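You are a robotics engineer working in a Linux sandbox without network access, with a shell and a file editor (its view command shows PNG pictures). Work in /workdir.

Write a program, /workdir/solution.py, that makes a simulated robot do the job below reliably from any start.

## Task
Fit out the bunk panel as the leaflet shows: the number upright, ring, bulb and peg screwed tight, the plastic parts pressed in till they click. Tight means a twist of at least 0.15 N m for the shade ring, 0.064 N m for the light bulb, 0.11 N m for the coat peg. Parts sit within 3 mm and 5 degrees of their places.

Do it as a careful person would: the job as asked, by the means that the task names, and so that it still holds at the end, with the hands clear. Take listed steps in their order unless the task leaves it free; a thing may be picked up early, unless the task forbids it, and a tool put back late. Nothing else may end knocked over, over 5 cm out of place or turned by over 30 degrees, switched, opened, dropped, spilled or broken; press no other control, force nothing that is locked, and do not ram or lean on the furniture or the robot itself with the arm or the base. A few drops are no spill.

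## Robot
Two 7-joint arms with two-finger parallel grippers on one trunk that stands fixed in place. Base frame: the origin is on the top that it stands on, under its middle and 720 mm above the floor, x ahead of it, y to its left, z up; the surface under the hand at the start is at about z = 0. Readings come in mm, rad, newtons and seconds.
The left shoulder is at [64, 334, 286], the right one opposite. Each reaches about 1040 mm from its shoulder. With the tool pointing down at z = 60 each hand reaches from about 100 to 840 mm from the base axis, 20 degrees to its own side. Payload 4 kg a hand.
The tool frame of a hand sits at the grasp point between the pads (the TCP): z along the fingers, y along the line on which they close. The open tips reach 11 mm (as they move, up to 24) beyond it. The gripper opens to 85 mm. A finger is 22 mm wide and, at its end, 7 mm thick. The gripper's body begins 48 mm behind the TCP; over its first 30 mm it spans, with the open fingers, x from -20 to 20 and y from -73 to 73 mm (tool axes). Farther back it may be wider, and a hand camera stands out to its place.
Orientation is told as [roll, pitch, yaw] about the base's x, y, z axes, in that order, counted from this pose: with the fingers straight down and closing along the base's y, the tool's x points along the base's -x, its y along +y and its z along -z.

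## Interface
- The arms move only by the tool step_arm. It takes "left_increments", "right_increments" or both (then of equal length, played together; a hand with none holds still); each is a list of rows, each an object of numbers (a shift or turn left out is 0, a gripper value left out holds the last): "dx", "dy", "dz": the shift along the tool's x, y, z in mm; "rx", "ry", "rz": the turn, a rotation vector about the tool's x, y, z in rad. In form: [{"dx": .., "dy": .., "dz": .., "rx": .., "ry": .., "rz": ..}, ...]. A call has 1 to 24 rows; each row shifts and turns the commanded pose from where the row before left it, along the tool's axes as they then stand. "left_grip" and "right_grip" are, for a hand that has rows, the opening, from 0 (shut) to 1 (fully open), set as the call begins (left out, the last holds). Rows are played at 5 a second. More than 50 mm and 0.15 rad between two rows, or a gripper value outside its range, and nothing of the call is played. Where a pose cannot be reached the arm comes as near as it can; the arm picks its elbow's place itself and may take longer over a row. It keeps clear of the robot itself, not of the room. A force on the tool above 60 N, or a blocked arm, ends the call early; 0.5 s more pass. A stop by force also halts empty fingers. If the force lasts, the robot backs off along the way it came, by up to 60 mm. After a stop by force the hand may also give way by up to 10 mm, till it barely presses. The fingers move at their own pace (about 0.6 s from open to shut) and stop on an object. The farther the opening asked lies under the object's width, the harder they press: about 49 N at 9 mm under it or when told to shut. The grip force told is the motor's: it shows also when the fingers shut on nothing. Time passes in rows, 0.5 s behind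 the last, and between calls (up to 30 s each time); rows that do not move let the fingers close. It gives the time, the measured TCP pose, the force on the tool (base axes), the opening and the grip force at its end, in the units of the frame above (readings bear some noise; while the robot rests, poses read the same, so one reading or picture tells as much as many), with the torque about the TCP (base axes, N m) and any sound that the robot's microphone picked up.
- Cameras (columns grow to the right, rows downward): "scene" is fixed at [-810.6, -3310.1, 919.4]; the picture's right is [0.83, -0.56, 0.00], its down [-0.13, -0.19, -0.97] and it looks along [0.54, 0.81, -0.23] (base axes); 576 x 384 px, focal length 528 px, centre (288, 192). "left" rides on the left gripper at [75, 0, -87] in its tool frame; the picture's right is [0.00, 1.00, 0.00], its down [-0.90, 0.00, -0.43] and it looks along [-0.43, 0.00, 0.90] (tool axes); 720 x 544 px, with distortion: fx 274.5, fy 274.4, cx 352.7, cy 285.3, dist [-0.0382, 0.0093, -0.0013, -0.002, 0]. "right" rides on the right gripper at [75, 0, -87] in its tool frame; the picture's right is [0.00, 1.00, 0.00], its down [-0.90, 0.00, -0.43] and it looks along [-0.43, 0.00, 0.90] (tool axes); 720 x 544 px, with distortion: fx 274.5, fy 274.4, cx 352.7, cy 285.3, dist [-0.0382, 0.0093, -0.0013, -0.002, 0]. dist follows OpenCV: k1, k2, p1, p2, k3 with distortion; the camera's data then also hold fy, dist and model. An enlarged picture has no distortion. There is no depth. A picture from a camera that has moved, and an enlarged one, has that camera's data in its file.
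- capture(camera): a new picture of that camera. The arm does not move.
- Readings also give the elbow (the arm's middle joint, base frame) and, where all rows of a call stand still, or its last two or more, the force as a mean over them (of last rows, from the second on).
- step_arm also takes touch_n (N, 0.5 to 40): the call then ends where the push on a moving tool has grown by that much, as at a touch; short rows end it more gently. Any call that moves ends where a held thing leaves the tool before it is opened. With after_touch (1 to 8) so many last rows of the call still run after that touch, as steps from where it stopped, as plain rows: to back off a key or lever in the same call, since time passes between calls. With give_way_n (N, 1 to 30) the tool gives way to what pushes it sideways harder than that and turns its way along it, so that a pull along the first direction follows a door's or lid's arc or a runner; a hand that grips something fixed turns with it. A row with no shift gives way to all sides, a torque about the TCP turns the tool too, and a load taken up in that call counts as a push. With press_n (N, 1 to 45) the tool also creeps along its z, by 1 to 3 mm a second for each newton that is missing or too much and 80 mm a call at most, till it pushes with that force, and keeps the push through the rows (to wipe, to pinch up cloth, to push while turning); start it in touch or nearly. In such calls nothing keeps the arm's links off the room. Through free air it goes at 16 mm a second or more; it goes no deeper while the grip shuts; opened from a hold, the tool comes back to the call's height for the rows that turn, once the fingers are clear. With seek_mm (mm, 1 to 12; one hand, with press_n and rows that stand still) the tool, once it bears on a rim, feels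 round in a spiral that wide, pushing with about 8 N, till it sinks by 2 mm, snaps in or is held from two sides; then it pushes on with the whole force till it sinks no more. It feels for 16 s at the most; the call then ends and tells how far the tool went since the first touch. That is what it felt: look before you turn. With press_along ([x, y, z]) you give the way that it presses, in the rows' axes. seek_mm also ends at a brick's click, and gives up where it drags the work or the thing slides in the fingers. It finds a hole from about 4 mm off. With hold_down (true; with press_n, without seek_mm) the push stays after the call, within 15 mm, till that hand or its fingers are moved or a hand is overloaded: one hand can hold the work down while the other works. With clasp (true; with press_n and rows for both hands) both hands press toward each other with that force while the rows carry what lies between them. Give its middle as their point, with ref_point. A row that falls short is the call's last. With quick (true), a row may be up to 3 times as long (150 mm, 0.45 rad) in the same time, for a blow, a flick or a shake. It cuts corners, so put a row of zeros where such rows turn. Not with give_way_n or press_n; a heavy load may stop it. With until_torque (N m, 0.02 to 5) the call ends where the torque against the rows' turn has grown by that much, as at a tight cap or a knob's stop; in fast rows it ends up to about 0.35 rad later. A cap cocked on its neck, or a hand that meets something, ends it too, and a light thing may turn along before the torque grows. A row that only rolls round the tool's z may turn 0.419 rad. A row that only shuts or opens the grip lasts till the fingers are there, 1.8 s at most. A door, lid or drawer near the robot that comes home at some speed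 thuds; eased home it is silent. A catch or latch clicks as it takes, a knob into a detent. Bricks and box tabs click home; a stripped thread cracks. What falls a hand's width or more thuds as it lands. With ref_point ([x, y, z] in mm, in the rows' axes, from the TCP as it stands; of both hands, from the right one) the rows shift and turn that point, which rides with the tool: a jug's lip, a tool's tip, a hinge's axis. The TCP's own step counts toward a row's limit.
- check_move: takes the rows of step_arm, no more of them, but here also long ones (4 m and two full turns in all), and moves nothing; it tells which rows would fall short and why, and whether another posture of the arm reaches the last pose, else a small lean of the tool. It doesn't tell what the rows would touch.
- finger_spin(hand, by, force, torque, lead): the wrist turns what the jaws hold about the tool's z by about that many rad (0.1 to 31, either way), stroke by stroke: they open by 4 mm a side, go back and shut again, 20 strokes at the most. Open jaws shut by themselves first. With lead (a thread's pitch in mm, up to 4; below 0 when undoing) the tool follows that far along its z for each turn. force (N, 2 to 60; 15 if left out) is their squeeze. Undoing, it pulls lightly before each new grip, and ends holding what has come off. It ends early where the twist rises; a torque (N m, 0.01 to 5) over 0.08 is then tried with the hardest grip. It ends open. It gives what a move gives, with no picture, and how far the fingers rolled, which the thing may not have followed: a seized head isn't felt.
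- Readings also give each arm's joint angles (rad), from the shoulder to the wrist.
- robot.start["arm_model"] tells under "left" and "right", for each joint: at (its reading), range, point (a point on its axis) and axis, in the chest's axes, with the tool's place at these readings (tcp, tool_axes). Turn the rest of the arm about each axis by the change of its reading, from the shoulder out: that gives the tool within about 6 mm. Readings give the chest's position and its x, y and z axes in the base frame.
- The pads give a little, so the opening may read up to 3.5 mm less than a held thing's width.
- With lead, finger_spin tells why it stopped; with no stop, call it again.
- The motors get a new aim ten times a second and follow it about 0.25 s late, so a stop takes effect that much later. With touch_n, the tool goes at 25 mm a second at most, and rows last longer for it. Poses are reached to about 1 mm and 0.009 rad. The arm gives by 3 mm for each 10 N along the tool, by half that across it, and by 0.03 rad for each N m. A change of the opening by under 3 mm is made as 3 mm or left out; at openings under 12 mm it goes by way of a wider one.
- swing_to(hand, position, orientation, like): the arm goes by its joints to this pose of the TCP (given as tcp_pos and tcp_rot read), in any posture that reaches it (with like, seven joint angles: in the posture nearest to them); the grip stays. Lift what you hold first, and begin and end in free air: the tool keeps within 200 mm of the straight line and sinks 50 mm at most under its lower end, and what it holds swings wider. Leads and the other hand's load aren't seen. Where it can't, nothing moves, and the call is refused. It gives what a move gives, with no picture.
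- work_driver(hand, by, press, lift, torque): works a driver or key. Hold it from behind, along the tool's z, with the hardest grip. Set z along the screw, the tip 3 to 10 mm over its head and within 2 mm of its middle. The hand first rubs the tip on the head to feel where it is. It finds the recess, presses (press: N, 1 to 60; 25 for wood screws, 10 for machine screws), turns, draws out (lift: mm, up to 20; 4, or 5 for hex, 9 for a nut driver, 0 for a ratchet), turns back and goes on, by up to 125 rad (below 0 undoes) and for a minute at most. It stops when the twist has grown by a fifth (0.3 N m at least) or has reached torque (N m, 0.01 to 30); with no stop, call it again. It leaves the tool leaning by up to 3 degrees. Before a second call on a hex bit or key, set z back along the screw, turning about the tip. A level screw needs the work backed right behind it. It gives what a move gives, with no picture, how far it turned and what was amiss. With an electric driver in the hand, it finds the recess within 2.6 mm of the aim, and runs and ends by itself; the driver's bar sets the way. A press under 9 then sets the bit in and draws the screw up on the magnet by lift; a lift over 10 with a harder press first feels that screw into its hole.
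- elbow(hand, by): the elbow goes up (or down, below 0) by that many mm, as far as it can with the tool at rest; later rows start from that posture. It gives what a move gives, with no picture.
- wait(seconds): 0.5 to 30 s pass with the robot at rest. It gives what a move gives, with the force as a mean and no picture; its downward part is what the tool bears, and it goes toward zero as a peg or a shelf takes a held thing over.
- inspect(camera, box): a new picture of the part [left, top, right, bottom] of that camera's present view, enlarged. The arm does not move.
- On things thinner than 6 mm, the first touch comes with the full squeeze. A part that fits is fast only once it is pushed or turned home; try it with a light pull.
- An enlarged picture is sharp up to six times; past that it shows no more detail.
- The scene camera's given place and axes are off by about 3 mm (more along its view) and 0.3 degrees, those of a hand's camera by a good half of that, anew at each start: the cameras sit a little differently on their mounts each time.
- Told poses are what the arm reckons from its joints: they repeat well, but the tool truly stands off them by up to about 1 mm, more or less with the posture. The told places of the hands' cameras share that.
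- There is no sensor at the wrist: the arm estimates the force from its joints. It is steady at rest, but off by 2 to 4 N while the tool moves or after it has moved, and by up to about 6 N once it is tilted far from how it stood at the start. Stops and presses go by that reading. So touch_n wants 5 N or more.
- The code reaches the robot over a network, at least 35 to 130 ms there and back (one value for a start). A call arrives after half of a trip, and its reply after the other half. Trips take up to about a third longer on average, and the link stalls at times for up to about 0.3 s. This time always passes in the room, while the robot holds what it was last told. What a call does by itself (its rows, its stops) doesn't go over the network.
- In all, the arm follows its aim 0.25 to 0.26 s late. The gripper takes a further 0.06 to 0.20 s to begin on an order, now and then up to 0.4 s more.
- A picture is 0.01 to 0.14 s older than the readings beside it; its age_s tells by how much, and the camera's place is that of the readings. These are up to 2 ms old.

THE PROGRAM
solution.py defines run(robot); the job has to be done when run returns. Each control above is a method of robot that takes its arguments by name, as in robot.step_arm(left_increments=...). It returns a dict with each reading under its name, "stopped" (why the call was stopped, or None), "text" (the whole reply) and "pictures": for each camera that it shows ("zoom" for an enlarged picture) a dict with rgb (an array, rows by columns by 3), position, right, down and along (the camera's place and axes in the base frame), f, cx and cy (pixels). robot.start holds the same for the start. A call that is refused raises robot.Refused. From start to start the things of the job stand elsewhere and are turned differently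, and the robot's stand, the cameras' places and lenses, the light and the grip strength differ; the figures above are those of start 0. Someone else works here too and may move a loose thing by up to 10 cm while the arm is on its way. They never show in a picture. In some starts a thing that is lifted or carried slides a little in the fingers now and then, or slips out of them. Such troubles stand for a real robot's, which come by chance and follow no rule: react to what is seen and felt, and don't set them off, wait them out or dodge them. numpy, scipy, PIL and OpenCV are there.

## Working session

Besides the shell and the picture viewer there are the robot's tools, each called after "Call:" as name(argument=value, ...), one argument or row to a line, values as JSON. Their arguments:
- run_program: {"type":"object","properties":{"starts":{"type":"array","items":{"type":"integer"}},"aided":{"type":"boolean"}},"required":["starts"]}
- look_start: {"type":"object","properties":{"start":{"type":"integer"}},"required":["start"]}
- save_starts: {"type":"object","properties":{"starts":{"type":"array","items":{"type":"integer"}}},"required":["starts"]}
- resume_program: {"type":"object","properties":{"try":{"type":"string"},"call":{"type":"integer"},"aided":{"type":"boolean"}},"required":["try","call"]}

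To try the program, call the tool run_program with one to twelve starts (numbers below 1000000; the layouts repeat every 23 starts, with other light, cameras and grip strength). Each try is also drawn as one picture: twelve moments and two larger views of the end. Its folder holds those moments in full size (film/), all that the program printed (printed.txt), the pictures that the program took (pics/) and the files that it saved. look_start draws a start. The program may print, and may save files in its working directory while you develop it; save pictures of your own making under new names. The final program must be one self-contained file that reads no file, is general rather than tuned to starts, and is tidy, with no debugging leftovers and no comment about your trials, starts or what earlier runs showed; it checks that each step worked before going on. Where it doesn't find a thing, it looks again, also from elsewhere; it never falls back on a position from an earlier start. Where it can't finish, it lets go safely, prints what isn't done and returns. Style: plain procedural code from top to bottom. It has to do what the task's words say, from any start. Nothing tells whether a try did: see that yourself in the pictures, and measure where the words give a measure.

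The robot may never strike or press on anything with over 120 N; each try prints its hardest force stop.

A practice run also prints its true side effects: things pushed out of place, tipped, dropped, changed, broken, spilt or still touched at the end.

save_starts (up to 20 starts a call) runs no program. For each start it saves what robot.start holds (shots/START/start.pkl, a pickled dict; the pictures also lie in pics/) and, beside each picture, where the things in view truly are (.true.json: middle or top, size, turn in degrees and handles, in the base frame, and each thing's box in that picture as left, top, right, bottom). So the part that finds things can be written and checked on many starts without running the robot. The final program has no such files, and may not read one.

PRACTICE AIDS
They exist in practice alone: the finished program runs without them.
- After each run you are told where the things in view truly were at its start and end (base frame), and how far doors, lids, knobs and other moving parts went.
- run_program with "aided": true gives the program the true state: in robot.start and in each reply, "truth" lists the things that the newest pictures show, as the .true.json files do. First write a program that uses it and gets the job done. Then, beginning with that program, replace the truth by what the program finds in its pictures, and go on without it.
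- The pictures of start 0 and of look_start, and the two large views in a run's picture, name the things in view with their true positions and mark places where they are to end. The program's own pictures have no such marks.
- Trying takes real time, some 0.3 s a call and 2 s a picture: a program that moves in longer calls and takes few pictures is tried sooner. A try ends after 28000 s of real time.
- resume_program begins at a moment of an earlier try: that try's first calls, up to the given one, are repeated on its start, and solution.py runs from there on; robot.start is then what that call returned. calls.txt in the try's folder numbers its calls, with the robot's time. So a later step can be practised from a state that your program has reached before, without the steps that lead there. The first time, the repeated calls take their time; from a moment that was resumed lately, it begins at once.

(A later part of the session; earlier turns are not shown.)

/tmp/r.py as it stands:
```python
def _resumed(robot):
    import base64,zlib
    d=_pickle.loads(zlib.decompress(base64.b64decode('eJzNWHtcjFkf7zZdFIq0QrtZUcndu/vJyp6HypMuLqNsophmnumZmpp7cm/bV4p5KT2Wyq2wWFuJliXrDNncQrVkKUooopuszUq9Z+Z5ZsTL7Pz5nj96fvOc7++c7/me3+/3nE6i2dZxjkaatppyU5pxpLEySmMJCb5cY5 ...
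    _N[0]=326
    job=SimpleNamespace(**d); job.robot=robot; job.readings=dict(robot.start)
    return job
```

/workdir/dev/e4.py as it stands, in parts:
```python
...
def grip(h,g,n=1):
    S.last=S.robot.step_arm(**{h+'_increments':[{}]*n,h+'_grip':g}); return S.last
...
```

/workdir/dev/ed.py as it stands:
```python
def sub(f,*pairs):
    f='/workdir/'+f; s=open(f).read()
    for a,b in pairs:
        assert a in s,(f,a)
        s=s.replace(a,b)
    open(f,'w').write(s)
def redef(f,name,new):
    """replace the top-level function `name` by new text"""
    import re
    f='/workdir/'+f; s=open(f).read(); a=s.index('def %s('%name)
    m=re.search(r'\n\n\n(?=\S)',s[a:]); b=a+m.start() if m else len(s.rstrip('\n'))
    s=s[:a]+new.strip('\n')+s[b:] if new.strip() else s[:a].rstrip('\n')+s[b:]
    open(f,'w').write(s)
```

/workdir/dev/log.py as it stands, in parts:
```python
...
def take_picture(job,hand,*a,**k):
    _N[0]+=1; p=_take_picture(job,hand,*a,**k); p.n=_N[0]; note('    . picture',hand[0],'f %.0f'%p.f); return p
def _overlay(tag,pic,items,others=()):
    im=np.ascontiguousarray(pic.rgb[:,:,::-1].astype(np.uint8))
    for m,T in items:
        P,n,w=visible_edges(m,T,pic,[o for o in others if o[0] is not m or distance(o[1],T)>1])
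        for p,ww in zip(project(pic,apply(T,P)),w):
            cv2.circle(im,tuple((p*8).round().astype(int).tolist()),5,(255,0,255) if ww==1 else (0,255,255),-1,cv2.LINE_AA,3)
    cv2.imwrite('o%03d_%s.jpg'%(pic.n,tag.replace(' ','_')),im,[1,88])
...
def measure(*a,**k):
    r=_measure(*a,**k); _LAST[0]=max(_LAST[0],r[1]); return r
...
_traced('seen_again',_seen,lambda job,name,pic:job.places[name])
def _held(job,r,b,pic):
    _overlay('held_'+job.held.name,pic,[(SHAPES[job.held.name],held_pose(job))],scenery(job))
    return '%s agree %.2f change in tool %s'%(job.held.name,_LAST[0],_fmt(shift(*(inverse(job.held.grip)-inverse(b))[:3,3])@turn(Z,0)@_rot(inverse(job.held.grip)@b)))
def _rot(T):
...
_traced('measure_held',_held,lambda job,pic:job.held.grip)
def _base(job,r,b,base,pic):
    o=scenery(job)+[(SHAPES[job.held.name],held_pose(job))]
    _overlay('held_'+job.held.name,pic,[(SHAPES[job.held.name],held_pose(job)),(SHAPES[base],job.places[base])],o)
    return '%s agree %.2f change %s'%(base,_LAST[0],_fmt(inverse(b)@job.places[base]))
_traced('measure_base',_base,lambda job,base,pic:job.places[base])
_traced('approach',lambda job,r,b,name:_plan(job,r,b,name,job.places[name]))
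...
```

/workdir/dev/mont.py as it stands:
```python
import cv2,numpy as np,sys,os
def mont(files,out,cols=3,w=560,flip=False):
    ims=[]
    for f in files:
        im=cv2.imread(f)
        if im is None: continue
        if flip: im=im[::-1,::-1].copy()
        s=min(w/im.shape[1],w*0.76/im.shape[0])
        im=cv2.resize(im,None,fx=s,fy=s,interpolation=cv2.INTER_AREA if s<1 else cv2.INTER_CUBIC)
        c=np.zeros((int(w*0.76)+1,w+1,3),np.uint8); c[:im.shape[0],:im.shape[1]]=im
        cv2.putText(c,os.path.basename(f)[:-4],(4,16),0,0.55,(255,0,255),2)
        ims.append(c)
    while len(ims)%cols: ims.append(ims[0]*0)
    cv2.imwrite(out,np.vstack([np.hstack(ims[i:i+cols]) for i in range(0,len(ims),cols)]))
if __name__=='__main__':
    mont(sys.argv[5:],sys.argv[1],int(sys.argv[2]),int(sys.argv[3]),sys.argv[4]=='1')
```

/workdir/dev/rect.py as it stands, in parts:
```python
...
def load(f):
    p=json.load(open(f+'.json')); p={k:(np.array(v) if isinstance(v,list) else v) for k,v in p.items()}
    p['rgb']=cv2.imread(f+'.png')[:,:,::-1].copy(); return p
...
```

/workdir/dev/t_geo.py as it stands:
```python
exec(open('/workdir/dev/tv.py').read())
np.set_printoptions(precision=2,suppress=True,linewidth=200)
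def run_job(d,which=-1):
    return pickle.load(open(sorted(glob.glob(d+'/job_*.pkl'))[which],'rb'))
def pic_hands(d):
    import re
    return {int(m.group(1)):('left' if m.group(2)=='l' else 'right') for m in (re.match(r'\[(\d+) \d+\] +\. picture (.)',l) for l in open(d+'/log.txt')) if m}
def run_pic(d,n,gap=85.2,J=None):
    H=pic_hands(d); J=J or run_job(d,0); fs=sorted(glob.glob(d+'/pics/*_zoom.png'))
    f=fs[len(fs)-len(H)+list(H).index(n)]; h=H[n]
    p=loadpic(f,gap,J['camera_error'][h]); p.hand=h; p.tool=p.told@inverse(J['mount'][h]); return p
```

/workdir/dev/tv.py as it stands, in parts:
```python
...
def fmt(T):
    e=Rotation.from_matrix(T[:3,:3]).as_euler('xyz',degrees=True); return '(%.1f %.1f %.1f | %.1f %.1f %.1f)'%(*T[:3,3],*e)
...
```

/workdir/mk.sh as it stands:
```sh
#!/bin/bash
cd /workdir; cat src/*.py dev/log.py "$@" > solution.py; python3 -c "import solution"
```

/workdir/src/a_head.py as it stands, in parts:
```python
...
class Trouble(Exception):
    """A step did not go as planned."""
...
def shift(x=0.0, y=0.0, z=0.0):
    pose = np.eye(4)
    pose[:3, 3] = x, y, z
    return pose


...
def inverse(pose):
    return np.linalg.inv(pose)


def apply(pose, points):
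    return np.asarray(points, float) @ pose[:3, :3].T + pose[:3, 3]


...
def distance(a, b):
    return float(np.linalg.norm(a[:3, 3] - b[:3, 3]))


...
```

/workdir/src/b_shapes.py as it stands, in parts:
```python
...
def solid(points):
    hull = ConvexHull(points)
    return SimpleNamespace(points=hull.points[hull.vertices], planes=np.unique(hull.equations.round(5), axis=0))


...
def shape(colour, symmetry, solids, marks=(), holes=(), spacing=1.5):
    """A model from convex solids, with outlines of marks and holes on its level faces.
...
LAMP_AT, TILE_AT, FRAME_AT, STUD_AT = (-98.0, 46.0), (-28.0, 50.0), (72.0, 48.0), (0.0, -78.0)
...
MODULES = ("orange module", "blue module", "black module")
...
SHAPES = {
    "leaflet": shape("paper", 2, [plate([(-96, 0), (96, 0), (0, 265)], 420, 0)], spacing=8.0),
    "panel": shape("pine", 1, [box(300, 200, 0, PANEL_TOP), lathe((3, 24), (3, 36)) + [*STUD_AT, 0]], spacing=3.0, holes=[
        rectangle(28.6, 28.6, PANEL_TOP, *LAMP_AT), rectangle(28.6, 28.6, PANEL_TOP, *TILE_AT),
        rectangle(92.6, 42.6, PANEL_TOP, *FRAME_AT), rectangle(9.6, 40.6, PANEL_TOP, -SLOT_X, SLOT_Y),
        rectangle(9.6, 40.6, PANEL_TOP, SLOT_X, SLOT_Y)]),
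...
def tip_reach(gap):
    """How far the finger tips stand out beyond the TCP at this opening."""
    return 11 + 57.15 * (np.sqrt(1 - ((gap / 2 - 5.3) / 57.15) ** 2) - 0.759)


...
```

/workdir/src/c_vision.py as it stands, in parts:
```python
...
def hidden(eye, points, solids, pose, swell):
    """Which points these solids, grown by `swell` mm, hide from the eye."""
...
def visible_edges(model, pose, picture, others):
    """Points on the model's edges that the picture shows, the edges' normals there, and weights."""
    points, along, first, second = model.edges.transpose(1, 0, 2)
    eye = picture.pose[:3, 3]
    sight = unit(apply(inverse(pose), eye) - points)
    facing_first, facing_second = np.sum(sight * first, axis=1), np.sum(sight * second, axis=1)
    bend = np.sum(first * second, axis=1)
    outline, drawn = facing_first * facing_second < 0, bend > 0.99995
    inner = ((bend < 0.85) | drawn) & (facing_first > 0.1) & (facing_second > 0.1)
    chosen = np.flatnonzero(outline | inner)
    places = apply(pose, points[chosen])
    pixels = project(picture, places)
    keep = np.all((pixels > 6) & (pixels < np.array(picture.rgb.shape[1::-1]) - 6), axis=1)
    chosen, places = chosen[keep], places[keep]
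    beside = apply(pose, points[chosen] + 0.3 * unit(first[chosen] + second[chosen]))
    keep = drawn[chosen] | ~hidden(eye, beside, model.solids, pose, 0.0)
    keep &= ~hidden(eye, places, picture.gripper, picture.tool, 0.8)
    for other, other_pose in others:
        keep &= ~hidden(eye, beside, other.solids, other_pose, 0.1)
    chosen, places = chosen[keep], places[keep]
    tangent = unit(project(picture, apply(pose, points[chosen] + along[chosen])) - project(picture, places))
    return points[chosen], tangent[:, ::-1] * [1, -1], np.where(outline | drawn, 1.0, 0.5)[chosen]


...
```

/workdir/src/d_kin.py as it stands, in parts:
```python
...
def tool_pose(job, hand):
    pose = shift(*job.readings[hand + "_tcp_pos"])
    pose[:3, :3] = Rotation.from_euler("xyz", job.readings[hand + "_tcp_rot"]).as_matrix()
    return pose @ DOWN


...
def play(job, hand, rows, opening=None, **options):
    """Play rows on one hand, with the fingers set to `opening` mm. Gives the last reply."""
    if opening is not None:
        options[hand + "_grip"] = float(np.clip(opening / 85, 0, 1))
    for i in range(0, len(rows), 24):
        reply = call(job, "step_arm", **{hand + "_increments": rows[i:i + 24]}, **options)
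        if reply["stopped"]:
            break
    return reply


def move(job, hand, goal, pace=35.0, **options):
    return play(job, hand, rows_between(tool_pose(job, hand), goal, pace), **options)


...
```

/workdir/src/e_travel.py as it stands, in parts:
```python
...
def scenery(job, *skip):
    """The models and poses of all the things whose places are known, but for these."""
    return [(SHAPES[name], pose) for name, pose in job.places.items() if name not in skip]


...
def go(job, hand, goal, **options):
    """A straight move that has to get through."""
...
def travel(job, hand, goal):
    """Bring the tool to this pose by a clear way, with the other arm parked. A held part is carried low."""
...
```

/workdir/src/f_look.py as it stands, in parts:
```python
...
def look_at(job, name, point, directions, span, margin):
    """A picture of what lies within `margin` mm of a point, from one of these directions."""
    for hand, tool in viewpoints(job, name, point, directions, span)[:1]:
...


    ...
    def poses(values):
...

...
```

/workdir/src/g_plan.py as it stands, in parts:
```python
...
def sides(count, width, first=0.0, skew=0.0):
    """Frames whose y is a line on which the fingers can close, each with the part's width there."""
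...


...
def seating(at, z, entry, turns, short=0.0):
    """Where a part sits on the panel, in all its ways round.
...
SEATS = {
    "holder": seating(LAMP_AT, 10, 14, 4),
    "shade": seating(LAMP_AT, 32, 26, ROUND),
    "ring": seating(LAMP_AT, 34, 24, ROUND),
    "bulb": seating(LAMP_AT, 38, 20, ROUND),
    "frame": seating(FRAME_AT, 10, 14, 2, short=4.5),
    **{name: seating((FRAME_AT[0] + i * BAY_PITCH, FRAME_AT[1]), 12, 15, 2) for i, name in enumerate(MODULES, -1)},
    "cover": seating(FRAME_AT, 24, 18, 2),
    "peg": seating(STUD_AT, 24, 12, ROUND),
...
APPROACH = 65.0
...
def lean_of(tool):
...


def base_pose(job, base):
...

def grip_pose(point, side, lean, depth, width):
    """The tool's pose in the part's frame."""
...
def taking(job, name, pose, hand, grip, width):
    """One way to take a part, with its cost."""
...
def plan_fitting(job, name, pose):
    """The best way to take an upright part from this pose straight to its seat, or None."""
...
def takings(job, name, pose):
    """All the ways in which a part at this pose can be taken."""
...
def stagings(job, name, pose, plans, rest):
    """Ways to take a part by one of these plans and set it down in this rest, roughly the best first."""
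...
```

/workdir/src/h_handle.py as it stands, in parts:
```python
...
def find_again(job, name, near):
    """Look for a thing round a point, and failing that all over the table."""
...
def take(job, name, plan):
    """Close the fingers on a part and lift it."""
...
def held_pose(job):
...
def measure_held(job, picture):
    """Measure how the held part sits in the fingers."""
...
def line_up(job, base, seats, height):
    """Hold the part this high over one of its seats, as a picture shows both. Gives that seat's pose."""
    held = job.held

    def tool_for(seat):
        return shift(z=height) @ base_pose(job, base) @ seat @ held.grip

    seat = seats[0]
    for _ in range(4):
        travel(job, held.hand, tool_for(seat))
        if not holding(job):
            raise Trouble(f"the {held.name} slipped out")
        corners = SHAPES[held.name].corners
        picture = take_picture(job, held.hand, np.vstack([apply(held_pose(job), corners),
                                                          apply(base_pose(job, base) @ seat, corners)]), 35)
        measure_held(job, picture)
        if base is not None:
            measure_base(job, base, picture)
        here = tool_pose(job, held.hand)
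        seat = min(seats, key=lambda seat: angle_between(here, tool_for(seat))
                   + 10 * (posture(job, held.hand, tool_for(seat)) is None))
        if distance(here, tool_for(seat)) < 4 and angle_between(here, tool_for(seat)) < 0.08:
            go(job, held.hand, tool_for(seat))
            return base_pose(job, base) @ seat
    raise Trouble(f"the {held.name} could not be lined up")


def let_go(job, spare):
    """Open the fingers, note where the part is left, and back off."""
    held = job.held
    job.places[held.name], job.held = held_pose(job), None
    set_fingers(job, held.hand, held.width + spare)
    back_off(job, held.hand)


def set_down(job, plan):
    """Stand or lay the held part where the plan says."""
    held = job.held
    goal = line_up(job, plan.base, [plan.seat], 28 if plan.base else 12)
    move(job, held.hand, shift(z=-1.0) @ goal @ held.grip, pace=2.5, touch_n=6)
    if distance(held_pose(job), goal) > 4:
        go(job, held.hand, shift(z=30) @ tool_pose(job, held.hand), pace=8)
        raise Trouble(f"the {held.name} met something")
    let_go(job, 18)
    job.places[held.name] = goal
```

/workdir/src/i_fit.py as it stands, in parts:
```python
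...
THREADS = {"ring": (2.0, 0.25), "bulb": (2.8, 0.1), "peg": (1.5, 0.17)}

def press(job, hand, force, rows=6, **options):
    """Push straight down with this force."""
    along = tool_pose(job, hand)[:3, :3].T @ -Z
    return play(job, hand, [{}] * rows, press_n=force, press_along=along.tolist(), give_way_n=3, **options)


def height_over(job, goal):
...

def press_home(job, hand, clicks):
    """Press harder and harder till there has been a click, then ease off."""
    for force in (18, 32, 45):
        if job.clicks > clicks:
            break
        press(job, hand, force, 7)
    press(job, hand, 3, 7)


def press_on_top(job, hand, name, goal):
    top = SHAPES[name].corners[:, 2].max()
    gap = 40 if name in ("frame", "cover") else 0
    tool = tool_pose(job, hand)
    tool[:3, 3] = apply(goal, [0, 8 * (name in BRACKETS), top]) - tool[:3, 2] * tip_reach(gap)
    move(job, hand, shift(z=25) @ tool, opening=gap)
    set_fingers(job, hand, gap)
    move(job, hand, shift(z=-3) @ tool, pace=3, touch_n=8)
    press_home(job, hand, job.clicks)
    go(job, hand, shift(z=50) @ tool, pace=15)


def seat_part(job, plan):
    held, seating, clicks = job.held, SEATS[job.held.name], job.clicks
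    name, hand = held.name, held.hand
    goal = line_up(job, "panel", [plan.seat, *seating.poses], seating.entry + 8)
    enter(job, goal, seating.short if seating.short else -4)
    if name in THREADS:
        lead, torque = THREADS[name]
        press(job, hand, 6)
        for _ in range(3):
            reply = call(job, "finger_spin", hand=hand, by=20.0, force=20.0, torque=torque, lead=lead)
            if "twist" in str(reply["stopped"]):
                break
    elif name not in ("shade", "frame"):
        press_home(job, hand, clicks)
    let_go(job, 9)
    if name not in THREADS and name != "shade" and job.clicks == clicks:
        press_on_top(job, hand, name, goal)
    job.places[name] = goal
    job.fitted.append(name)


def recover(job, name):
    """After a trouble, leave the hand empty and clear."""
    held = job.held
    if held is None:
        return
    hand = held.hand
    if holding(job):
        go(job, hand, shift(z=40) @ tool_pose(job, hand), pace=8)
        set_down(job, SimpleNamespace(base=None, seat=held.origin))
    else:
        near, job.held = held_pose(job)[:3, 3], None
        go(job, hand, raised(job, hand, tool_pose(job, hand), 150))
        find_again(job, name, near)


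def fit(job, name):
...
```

View /workdir/v/a.png

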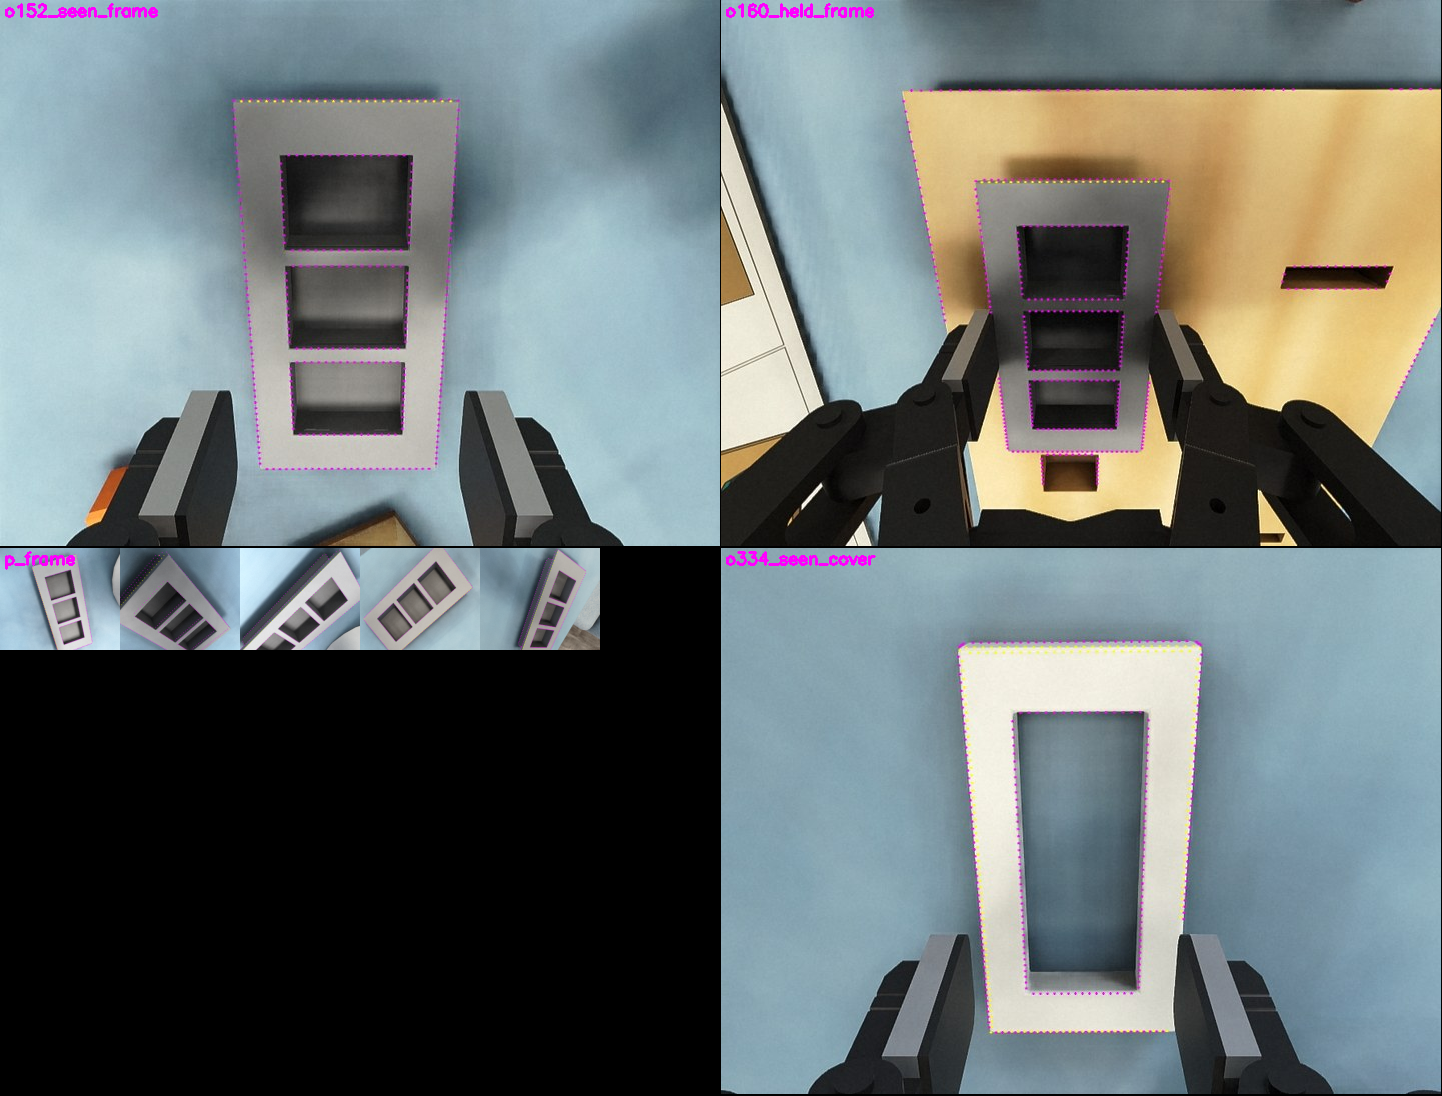

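Call:
resume_program(
  try="015_start3",
  call=326,
)

```text
start 3: the program ran to its end; ended at 983 s after 69 calls; force stops 0; side effects: none; picture: runs/016_start3/film.png
truly, at the start (base frame, mm): bunk panel middle [295.0, 200.0, 18.0], turned -90.0 degrees; lamp shade middle [406.0, -305.0, 7.0], turned -67.0 degrees; shelf bracket middle [194.0, 495.0, 40.0], turned -80.0 degrees; phone ledge middle [281.0, 521.0, 38.0], turned -80.0 degrees; lamp holder middle [501.0, -215.0, 24.0], turned 163.0 degrees; shade ring middle [517.0, 590.0, 11.0], turned -102.0 degrees; module frame middle [164.0, -27.0, 9.0], turned 59.0 degrees; touch switch module middle [256.0, 7.0, 12.0], turned 55.0 degrees; wide port module middle [561.0, -89.0, 12.0], turned -28.0 degrees; slim port module middle [303.0, -112.0, 12.0], turned -34.0 degrees; cover plate middle [97.0, -172.0, 6.0], turned 46.0 degrees; bed number tile middle [323.0, -195.0, 12.0], turned 21.0 degrees; coat peg middle [462.0, 461.0, 14.0], turned 164.0 degrees; bulb stand middle [375.0, -7.0, 11.0], turned -90.0 degrees; leaflet middle [571.0, 187.0, 133.0], turned -94.0 degrees; slotted block middle [232.0, 512.0, 9.0], turned -80.0 degrees
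truly, at the end (base frame, mm): bunk panel middle [295.0, 198.0, 18.0], turned -91.0 degrees; lamp shade middle [343.0, 295.0, 39.0], turned -8.0 degrees; phone ledge middle [281.0, 521.0, 38.0], turned -80.0 degrees; lamp holder middle [343.0, 295.0, 34.0], turned 179.0 degrees; shade ring middle [343.0, 295.0, 45.0], turned -132.0 degrees; light bulb middle [343.0, 295.0, 76.0], turned -75.0 degrees; module frame middle [342.0, 125.0, 19.0], turned 89.0 degrees; touch switch module middle [342.0, 154.0, 29.0], turned 89.0 degrees; wide port module middle [342.0, 125.0, 29.0], turned -91.0 degrees; slim port module middle [341.0, 96.0, 29.0], turned -91.0 degrees; cover plate middle [97.0, -172.0, 6.0], turned 46.0 degrees; bed number tile middle [323.0, -195.0, 12.0], turned 21.0 degrees; bulb stand middle [374.0, -6.0, 11.0], turned -90.0 degrees; leaflet middle [571.0, 187.0, 133.0], turned -94.0 degrees; slotted block middle [232.0, 512.0, 9.0], turned -80.0 degrees
```

```bash
cd /workdir; grep -vE "swing_to|picture" runs/016_start3/log.txt | grep -A9 gripped | sed -E 's/step_arm r//; s/M \[[^]]*\]//; s/give_way_n.: 3//; s/.stops so far.: [0-9]+//' | cut -c1-130; python3 dev/mont.py v/a.png 2 640 0 $(ls runs/016_start3/pics/*zoom.png | tail -5 | sed -n '1p;3,5p')
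```

```text
[342 903] orange module gripped
[343 904]      3 {'right_grip': 0.235} -> [341.8, 153.3, 56.6] F [-2.0, -1.3, 0.1]  gap 32.0 51.8   {}
[344 906]      6 {'right_grip': 0.235} -> [341.9, 152.9, 62.5] F [-1.0, -0.7, -0.6]  gap 32.0 51.7   {}
[346 908]      6 {'right_grip': 0.235} -> [341.9, 153.0, 56.8] F [-1.3, 0.3, -0.1]  gap 32.0 51.5   {}
[347 910]      6 {'press_n': 15, '} -> [342.0, 153.3, 56.5] F [-3.2, -2.1, 14.5]  gap 32.0 52.3   {}
[348 912]      6 {'press_n': 30, '} -> [341.9, 153.4, 56.4] F [-1.2, -3.5, 28.6]  gap 32.0 51.4   {}
[349 913]      6 {'press_n': 45, '} -> [342.0, 153.2, 56.0] F [-2.3, -2.2, 44.0]  gap 32.0 52.1   {}
[350 915]      7 {'right_grip': 0.235} -> [341.9, 153.5, 55.1] F [-3.7, -4.3, 49.2]  gap 32.0 51.6   {}
[351 917]      4 {'press_n': 30, '} -> [341.9, 153.5, 55.1] F [0.1, 2.7, 30.8]  gap 32.0 52.1   {}
[352 918]      4 {'press_n': 18, '} -> [341.7, 153.2, 55.1] F [-0.2, 3.1, 18.8]  gap 32.0 52.1   {}
--
[361 932] blue module gripped
[362 933]      3 {'right_grip': 0.235} -> [341.1, 124.4, 57.0] F [-1.8, -0.7, 2.6]  gap 32.0 52.3   {}
[363 935]      6 {'right_grip': 0.235} -> [341.3, 124.6, 60.8] F [-0.4, -0.5, -6.9]  gap 32.0 51.9   {}
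[365 937]      6 {'right_grip': 0.235} -> [341.9, 124.4, 57.1] F [-0.5, -1.8, 0.3]  gap 32.0 51.7   {}
[366 938]      6 {'press_n': 15, '} -> [341.8, 124.4, 57.0] F [-1.3, -3.9, 15.4]  gap 32.0 51.8   {}
[367 940]      6 {'press_n': 30, '} -> [341.9, 124.5, 57.0] F [-1.1, -3.2, 28.8]  gap 32.0 51.4   {}
[368 942]      6 {'press_n': 45, '} -> [341.8, 124.5, 56.7] F [-1.5, -3.4, 43.8]  gap 32.0 51.9   {}
[369 944]      7 {'right_grip': 0.235} -> [342.1, 124.3, 55.8] F [-1.5, -4.1, 49.3]  gap 32.0 51.1   {}
[370 945]      4 {'press_n': 30, '} -> [342.1, 124.3, 55.8] F [1.8, 3.6, 28.7]  gap 32.0 51.9   {}
[371 947]      4 {'press_n': 18, '} -> [342.1, 124.2, 55.8] F [2.6, 4.1, 18.6]  gap 32.0 52.0   {}
--
[380 960] black module gripped
[381 962]      3 {'right_grip': 0.235} -> [341.1, 96.3, 56.8] F [-0.9, -1.0, 1.0]  gap 32.0 52.2   {}
[382 963]      6 {'right_grip': 0.235} -> [341.1, 96.3, 62.9] F [0.0, -0.6, 0.1]  gap 32.0 51.5   {}
[384 965]      6 {'right_grip': 0.235} -> [340.9, 96.0, 57.0] F [-1.1, -0.3, 0.5]  gap 32.0 51.4   {}
[385 967]      6 {'press_n': 15, '} -> [341.1, 96.4, 56.6] F [-1.8, -1.7, 13.9]  gap 32.0 51.7   {}
[386 969]      6 {'press_n': 30, '} -> [341.1, 96.3, 56.5] F [-3.8, -4.4, 30.0]  gap 32.0 51.3   {}
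[387 971]      6 {'press_n': 45, '} -> [341.1, 96.2, 56.2] F [-3.4, -3.2, 44.0]  gap 32.0 51.4   {}
[388 973]      7 {'right_grip': 0.235} -> [341.2, 96.1, 55.4] F [-5.2, -6.0, 50.7]  gap 32.0 51.9   {}
[389 974]      4 {'press_n': 30, '} -> [341.2, 96.0, 55.4] F [1.5, 3.7, 29.4]  gap 32.0 51.8   {}
[390 976]      4 {'press_n': 18, '} -> [341.0, 95.8, 55.4] F [1.1, 3.5, 18.3]  gap 32.0 51.2   {}
```

View /workdir/v/a.png

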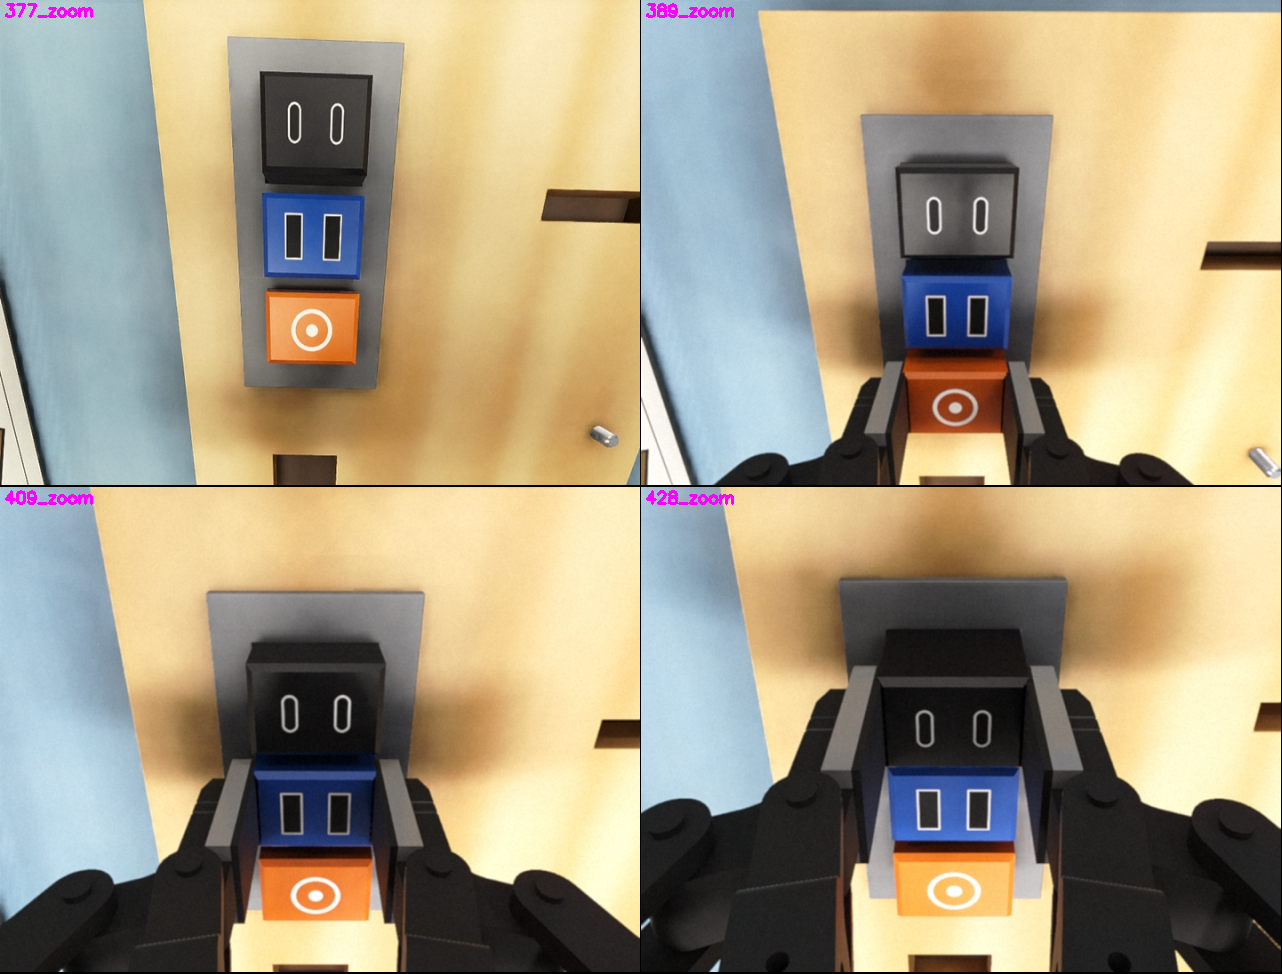

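```bash
cd /workdir && python3 - <<'EOF'
import cv2,numpy as np,glob
a=cv2.imread('runs/003_start0/pics/010_zoom.png')[::-1,::-1]
b=cv2.resize(cv2.imread('runs/003_start0/pics/006_zoom.png')[230:350,360:585][::-1,::-1],(720,384),interpolation=cv2.INTER_CUBIC)
b=np.pad(b,((0,a.shape[0]-b.shape[0]),(0,0),(0,0)))
cv2.imwrite('v/a.png',np.hstack([a,b]))
EOF
grep -n "frame" runs/012_start7/log.txt runs/012_start13/log.txt | head; cat dev/t_par.py | head -24
```

```text
runs/012_start7/log.txt:47:   frame (13.3 -146.2 -0.7 | 0.3 0.0 -79.9)
runs/012_start7/log.txt:107:[86 217] frame no clear way for the left arm
runs/012_start13/log.txt:49:   frame (102.5 -445.5 1.0 | -0.0 0.1 -164.0)
__name__='x'; exec(open('/workdir/dev/t_geo.py').read())
RUNS=['runs/012_start13','runs/012_start7']
def pics_of(name):
    out=[]
    for d in RUNS:
        J=run_job(d); L=pickle.load(open(d+'/looks.pkl','rb'))
        for k in ([name] if name!='module' else MODULES):
            ps=[run_pic(d,n,J=J) for n in L.get(k,[])]
            if ps: out.append([J['places'][k],ps,[(SHAPES[o],T) for o,T in J['places'].items() if o!=k]])
    return out
def settle(m,T,level=0): return shift(z=level-apply(T,m.corners)[:,2].min())@T
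M={
'shade':(lambda a,b,h,t,i,f:shape('green',ROUND,[lathe((a,0),(b,13))],holes=[circle(h,t),circle(i,13)]),[27.3,29.3,14,2,27.3,0]),
'ring':(lambda a,b,h,t:shape('white',ROUND,[lathe((a,0),(b,t))],holes=[circle(h,t)]),[17.5,18.2,13.3,22]),
'holder':(lambda r,z1,z2,c,n,c2,m,p:shape('black',4,[plug(p,p,z1),lathe((r,z1),(r,z2-c),(r-c,z2)),lathe((n,z2),(n,48-c2),(n-c2,48))],marks=[circle(m,48)]),[24,14,22,1,13,1.2,9,28]),
'frame':(lambda l,w,z,a,b,p:shape('grey',2,[plug(92,42,z),box(l,w,z,17)],spacing=2.0,holes=[rectangle(a,b,17,i*p) for i in(-1,0,1)]),[108,54,14,24.6,32.6,29]),
'cover':(lambda l,w,h,a,b:shape('white',2,[box(l,w,0,h)],holes=[rectangle(a,b,h)],spacing=2.0),[114,58,12,83.5,33.5]),
'tile':(lambda w,z,h,c,p:shape('red',4,[plug(p,p,z),np.vstack([box(w,w,z,h-c),box(w-2*c,w-2*c,z,h)])]),[36,12,23,.5,28]),
'module':(lambda a,b,h,c,c2:shape('blue',2,[np.vstack([box(a,b,c,h-c2),box(a-2*c,b-2*c,0,5),box(a-2*c2,b-2*c2,5,h)])]),[24,32,30,1.5,1.5]),
'peg':(lambda r,z1,n,z2,R,z3,z4,t:shape('brown',ROUND,[lathe((r,0),(r,z1),(n,z2)),lathe((n,z2),(R,z3),(R,z4),(t,40))]),[11,14,8.3,23,15,27,37,12]),
'bulb':(lambda t,z0,s,z1,n,r,z2,R,zc:shape('white',ROUND,[lathe((t,0),(s,z0),(s,z1)),lathe((n,z1),(r,z2)),lathe(*[(R*np.cos(a),zc+R*np.sin(a)) for a in np.radians(np.arange(-78,79,13))],(.5,zc+R))],spacing=3.),[3.5,3,6.6,20.5,8.3,17.7,42,22.5,53.5]),
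'stand':(lambda w,h,a:shape('pine',4,[box(w,w,0,h)],holes=[rectangle(a,a,h)]),[48,22,15.4]),
}
SP=np.array([1.5,1.5,.4,.004,.004,.02])
```

View /workdir/v/a.png

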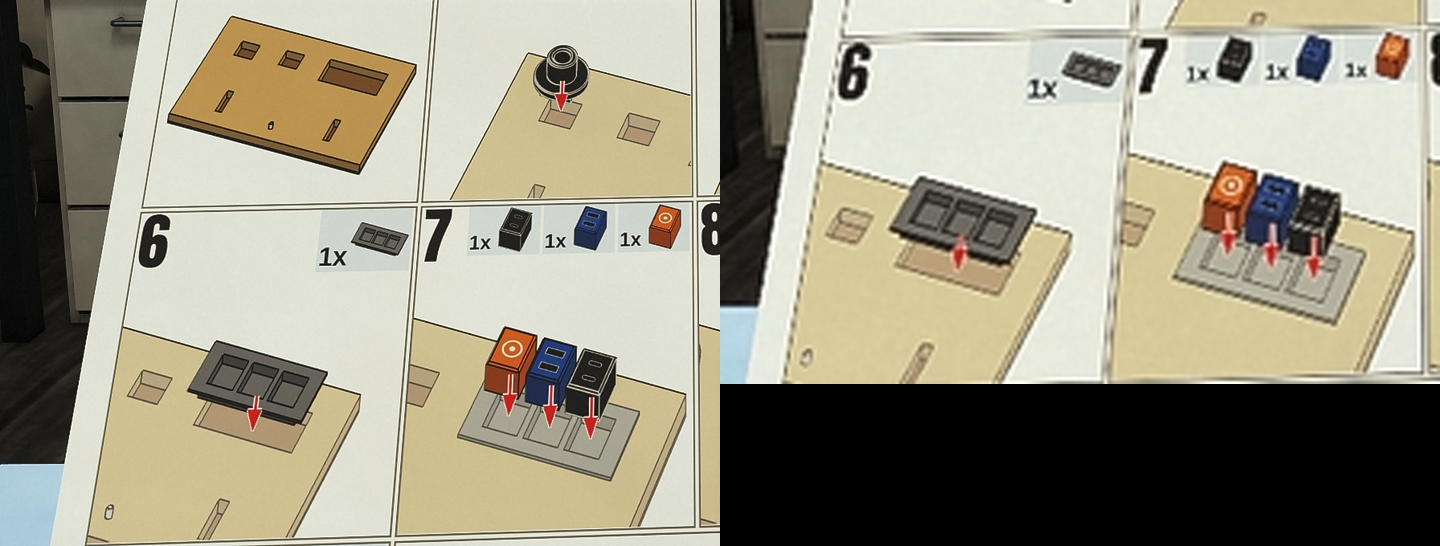

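```bash
cd /workdir
python3 - <<'EOF'
exec(open('/workdir/dev/ed.py').read())
sub('src/c_vision.py',('    keep = drawn[chosen] | ~hidden(eye, beside, model.solids, pose, 0.0)\n','    keep = ~hidden(eye, beside, model.solids, pose, 0.0)\n'))
sub('src/g_plan.py',('FRAME_AT[1]), 12, 15, 2)','FRAME_AT[1]), 14, 13, 2)'),('seating(FRAME_AT, 24, 18, 2)','seating(FRAME_AT, 27, 17, 2)'))
redef('src/h_handle.py','measure_base','''
def assembly(job):
    """A model of the panel with the parts that are fitted."""
    parts = [(SHAPES[name], inverse(job.places["panel"]) @ job.places[name]) for name in ("panel", *job.fitted)]
    edges = [model.edges @ pose[:3, :3].T + np.outer([1, 0, 0, 0], pose[:3, 3]) for model, pose in parts]
    return SimpleNamespace(edges=np.vstack(edges), middle=SHAPES["panel"].middle,
                           solids=[solid(apply(pose, body.points)) for model, pose in parts for body in model.solids])


def measure_base(job, base, picture, slack):
    """Measure the panel or the stand, which may be about `slack` mm off its known place."""
    model, riders = (assembly(job), job.fitted) if base == "panel" else (SHAPES[base], [])
    others = scenery(job, base, *riders) + ([(SHAPES[job.held.name], held_pose(job))] if job.held else [])
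    spread = np.array([slack, slack, 0.8, 0.002, 0.002, slack / 200])
    pose, agreement = measure(model, job.places[base], [picture], spread, others, reach=1 + 2 * slack)
    if agreement < 0.45:
        raise Trouble(f"the {base} was not seen")
    change = pose @ inverse(job.places[base])
    for name in (base, *riders):
        job.places[name] = change @ job.places[name]
''')
sub('src/h_handle.py',('''        picture = take_picture(job, held.hand, np.vstack([apply(held_pose(job), corners),
                                                          apply(base_pose(job, base) @ seat, corners)]), 35)
        measure_held(job, picture)
        if base is not None:
            measure_base(job, base, picture)
''','''        picture = take_picture(job, held.hand, np.vstack([apply(held_pose(job), corners),
                                                          apply(base_pose(job, base) @ seat, corners)]), 35)
        measure_held(job, picture)
        if base is not None:
            measure_base(job, base, take_picture(job, held.hand) if base == "panel" else picture, 4.0)
            measure_base(job, base, picture, 0.7)
'''),('''            go(job, held.hand, tool_for(seat))
            return base_pose''','''            return base_pose'''),
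('''    move(job, held.hand, shift(z=-1.0) @ goal @ held.grip, pace=2.5, touch_n=6)
''','''    hover(job, goal, 22 if plan.base else 6)
    move(job, held.hand, shift(z=-1.0) @ goal @ held.grip, pace=2.5, touch_n=6)
'''),('''def let_go(job, spare):''','''def hover(job, goal, height):
    """Hold the part this high over its goal, as exactly as the arm can."""
    tool = shift(z=height) @ goal @ job.held.grip
    for _ in range(4):
        if distance(tool_pose(job, job.held.hand), tool) > 0.35:
            move(job, job.held.hand, tool, pace=4)


def let_go(job, spare):'''))
redef('src/i_fit.py','press','''
def press(job, hand, force, rows=6, **options):
    """Push straight down with this force."""
    along = tool_pose(job, hand)[:3, :3].T @ -Z
    return play(job, hand, [{}] * rows, press_n=force, press_along=along.tolist(), **(options or {"give_way_n": 3}))
''')
redef('src/i_fit.py','enter','''
def enter(job, goal, seating):
    """Lower the held part into its seat till it bears. Tells whether it got past the rim."""
    held = job.held
    hover(job, goal, seating.entry + 2)
    depth = height_over(job, goal) - (seating.short or -4)
    move(job, held.hand, shift(z=-depth) @ tool_pose(job, held.hand), pace=2.5, touch_n=7)
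    if height_over(job, goal) > seating.entry - 2.5:
        press(job, held.hand, 10, seek_mm=4)
    return height_over(job, goal) < seating.entry - 2.5
''')
redef('src/i_fit.py','press_home','''
def press_home(job, hand, clicks):
    """Press harder and harder till there has been a click, then ease off."""
    force = 0
    while force < 45 and job.clicks == clicks:
        force += 15
        press(job, hand, force)
    for easier in (30, 18, 9, 3):
        if easier < force:
            press(job, hand, easier, 4)
''')
sub('src/i_fit.py',('    enter(job, goal, seating.short if seating.short else -4)\n','    if not enter(job, goal, seating):\n        raise Trouble(f"the {name} did not go in")\n'),
 ('''    let_go(job, 9)
    if name not in THREADS''','''    left_at = held_pose(job)
    let_go(job, 9)
    if name not in THREADS'''),('press_on_top(job, hand, name, goal)\n    job','press_on_top(job, hand, name, left_at)\n    job'),
 ('''            if "twist" in str(reply["stopped"]):''','''            if reply["stopped"]:'''),
 ('shift(z=-3) @ tool, pace=3','shift(z=-9) @ tool, pace=3'))
sub('src/i_fit.py',('''    if held is None:
        return
''','''    if held is None:
        return find_again(job, name, job.places[name][:3, 3] if name in job.places else None)
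'''))
sub('dev/log.py',("def _base(job,r,b,base,pic):\n    o=scenery(job)+[(SHAPES[job.held.name],held_pose(job))]\n    _overlay('held_'+job.held.name,pic,[(SHAPES[job.held.name],held_pose(job)),(SHAPES[base],job.places[base])],o)\n",
"def _base(job,r,b,base,pic,slack):\n    h=[(SHAPES[job.held.name],held_pose(job))] if job.held else []\n    _overlay('base_'+(job.held.name if h else ''),pic,h+[(assembly(job) if base=='panel' else SHAPES[base],job.places[base])],h+scenery(job,base,*(job.fitted if base=='panel' else [])))\n"),
("lambda job,base,pic:job.places[base]","lambda job,base,pic,slack:job.places[base]"),
("def _held(job,r,b,pic):\n    _overlay('held_'+job.held.name,pic,[(SHAPES[job.held.name],held_pose(job))],scenery(job))\n","def _held(job,r,b,pic):\n    _overlay('held_'+job.held.name,pic,[(SHAPES[job.held.name],held_pose(job))],scenery(job))\n"))
EOF
cat > dev/e11.py <<'EOF'
def _run(robot):
    job=_resumed(robot)
    P=job.places['panel']
    for name in MODULES: job.places[name]=P@SEATS[name].poses[0]
    job.places['frame']=P@SEATS['frame'].poses[0]
    p=look_at(job,'frame',apply(P,[72,48,30]),[Z],200,200)
    measure_base(job,'panel',p,5.0); measure_base(job,'panel',p,1.0)
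    O,B,K=MODULES
    SEATS[O],SEATS[K]=SEATS[K],SEATS[O]
    job.fitted.remove(K); pose=job.places[K]
    pl=[q for q in takings(job,K,pose) if lean_of(pose@q.grip)<.1 and abs(q.width-32)<.1 and q.hand=='right']
    pl=[q for q in pl if (q.grip[2,3]-tip_reach(32))>16] 
    plan=next(stagings(job,K,pose,pl,np.eye(4)))
    travel(job,plan.hand,pose@plan.grip@shift(z=-APPROACH)); take(job,K,plan); set_down(job,plan)
    job.fitted.remove(O); pose=job.places[O]
    plan=plan_fitting(job,O,pose)
    travel(job,plan.hand,pose@plan.grip@shift(z=-APPROACH)); take(job,O,plan); seat_part(job,plan)
    for name in SEATS:
        if name not in job.fitted: fit(job,name)
EOF
python3 dev/resume.py runs/015_start3/job_326_cover.pkl > /tmp/r.py; ./mk.sh /tmp/r.py dev/e11.py
```

```text
(no output)
```

Call:
resume_program(
  try="015_start3",
  call=326,
)

```text
start 3: the program ran to its end; ended at 865 s after 2 calls; force stops 0; side effects: none; picture: runs/017_start3/film.png
truly, at the start (base frame, mm): bunk panel middle [295.0, 200.0, 18.0], turned -90.0 degrees; lamp shade middle [406.0, -305.0, 7.0], turned -67.0 degrees; shelf bracket middle [194.0, 495.0, 40.0], turned -80.0 degrees; phone ledge middle [281.0, 521.0, 38.0], turned -80.0 degrees; lamp holder middle [501.0, -215.0, 24.0], turned 163.0 degrees; shade ring middle [517.0, 590.0, 11.0], turned -102.0 degrees; module frame middle [164.0, -27.0, 9.0], turned 59.0 degrees; touch switch module middle [256.0, 7.0, 12.0], turned 55.0 degrees; wide port module middle [561.0, -89.0, 12.0], turned -28.0 degrees; slim port module middle [303.0, -112.0, 12.0], turned -34.0 degrees; cover plate middle [97.0, -172.0, 6.0], turned 46.0 degrees; bed number tile middle [323.0, -195.0, 12.0], turned 21.0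 degrees; coat peg middle [462.0, 461.0, 14.0], turned 164.0 degrees; bulb stand middle [375.0, -7.0, 11.0], turned -90.0 degrees; leaflet middle [571.0, 187.0, 133.0], turned -94.0 degrees; slotted block middle [232.0, 512.0, 9.0], turned -80.0 degrees
truly, at the end (base frame, mm): bunk panel middle [294.0, 198.0, 18.0], turned -91.0 degrees; lamp shade middle [342.0, 295.0, 39.0], turned -8.0 degrees; shelf bracket middle [181.0, 574.0, 40.0], turned -80.0 degrees; shelf bracket middle [194.0, 495.0, 40.0], turned -80.0 degrees; phone ledge middle [281.0, 521.0, 38.0], turned -80.0 degrees; lamp holder middle [342.0, 295.0, 34.0], turned 178.0 degrees; shade ring middle [342.0, 295.0, 45.0], turned -132.0 degrees; light bulb middle [342.0, 295.0, 76.0], turned -76.0 degrees; module frame middle [341.0, 125.0, 19.0], turned 89.0 degrees; touch switch module middle [341.0, 154.0, 29.0], turned 89.0 degrees; wide port module middle [341.0, 125.0, 29.0], turned -91.0 degrees; slim port module middle [340.0, 96.0, 29.0], turned -91.0 degrees; cover plate middle [97.0, -172.0, 6.0], turned 46.0 degrees; bed number tile middle [323.0, -195.0, 12.0], turned 21.0 degrees; coat peg middle [462.0, 461.0, 14.0], turned 164.0 degrees; bulb stand middle [374.0, -6.0, 11.0], turned -90.0 degrees
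StopIteration
```

```bash
cd /workdir && python3 - <<'EOF'
s=open('dev/e11.py').read()
a=s.index("    pl=[q for q in takings"); b=s.index("    plan=next(")
s=s[:a]+"    pl=[taking(job,K,pose,'right',grip_pose((0,0,15),sd,0,-4,32),32) for sd,_ in sides(2,32)]; pl=[q for q in pl if q.cost<99]\n"+s[b:]
open('dev/e11.py','w').write(s)
EOF
./mk.sh /tmp/r.py dev/e11.py; python3 dev/lg.py 017_start3 | cut -c1-200; cat > /tmp/a.py <<'EOF'
exec(open('/workdir/dev/t_geo.py').read())
job=SimpleNamespace(**pickle.load(open('runs/015_start3/job_326_cover.pkl','rb'))); job.readings=dict(pickle.load(open('/workdir/shots/3/start.pkl','rb')))
P=job.places['panel']
for name in MODULES: job.places[name]=P@SEATS[name].poses[0]
O,B,K=MODULES; pose=job.places[K]
pl=[taking(job,K,pose,'right',grip_pose((0,0,15),sd,0,-4,32),32) for sd,_ in sides(2,32)]; print([q.cost for q in pl])
print(fmt(next(stagings(job,K,pose,[q for q in pl if q.cost<99],np.eye(4))).seat))
SEATS[O]=SEATS[K]; job.places.pop(K); print(plan_fitting(job,O,job.places[O]).cost)
EOF
python3 /tmp/a.py
```

```text
328  base panel a0.80 change (5 -0.1 0.8 | 0 0.1 0)
328  base panel a0.80 change (0 0 0.1 | 0 0.1 0)
328  Traceback (most recent call last):
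[np.float64(2.7258685942497767), np.float64(3.4074505447808012)]
(280.0 -60.0 0.0 | 0.0 0.0 0.0)
3.943644258046376
```

Call:
resume_program(
  try="015_start3",
  call=326,
)

```text
start 3: the program ran to its end; ended at 1510 s after 322 calls; force stops 0; side effects: none; picture: runs/018_start3/film.png
truly, at the start (base frame, mm): bunk panel middle [295.0, 200.0, 18.0], turned -90.0 degrees; lamp shade middle [406.0, -305.0, 7.0], turned -67.0 degrees; shelf bracket middle [194.0, 495.0, 40.0], turned -80.0 degrees; phone ledge middle [281.0, 521.0, 38.0], turned -80.0 degrees; lamp holder middle [501.0, -215.0, 24.0], turned 163.0 degrees; shade ring middle [517.0, 590.0, 11.0], turned -102.0 degrees; module frame middle [164.0, -27.0, 9.0], turned 59.0 degrees; touch switch module middle [256.0, 7.0, 12.0], turned 55.0 degrees; wide port module middle [561.0, -89.0, 12.0], turned -28.0 degrees; slim port module middle [303.0, -112.0, 12.0], turned -34.0 degrees; cover plate middle [97.0, -172.0, 6.0], turned 46.0 degrees; bed number tile middle [323.0, -195.0, 12.0], turned 21.0 degrees; coat peg middle [462.0, 461.0, 14.0], turned 164.0 degrees; bulb stand middle [375.0, -7.0, 11.0], turned -90.0 degrees; leaflet middle [571.0, 187.0, 133.0], turned -94.0 degrees; slotted block middle [232.0, 512.0, 9.0], turned -80.0 degrees
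truly, at the end (base frame, mm): bunk panel middle [294.0, 198.0, 18.0], turned -91.0 degrees; lamp shade middle [342.0, 295.0, 39.0], turned -8.0 degrees; shelf bracket middle [244.0, 284.0, 45.0], turned -91.0 degrees; shelf bracket middle [240.0, 114.0, 45.0], turned -91.0 degrees; phone ledge middle [259.0, 199.0, 58.0], turned 89.0 degrees; lamp holder middle [342.0, 295.0, 34.0], turned 178.0 degrees; shade ring middle [342.0, 295.0, 45.0], turned -132.0 degrees; light bulb middle [342.0, 295.0, 76.0], turned -76.0 degrees; module frame middle [340.0, 125.0, 19.0], turned 89.0 degrees; touch switch module middle [340.0, 96.0, 29.0], turned 89.0 degrees; wide port module middle [340.0, 125.0, 29.0], turned -91.0 degrees; slim port module middle [341.0, 154.0, 29.0], turned 89.0 degrees; cover plate middle [340.0, 125.0, 33.0], turned -91.0 degrees; bed number tile middle [345.0, 225.0, 24.0], turned -91.0 degrees; coat peg middle [216.0, 200.0, 44.0], turned 78.0 degrees; bulb stand middle [374.0, -6.0, 11.0], turned -90.0 degrees
the fingers missed the cover
```

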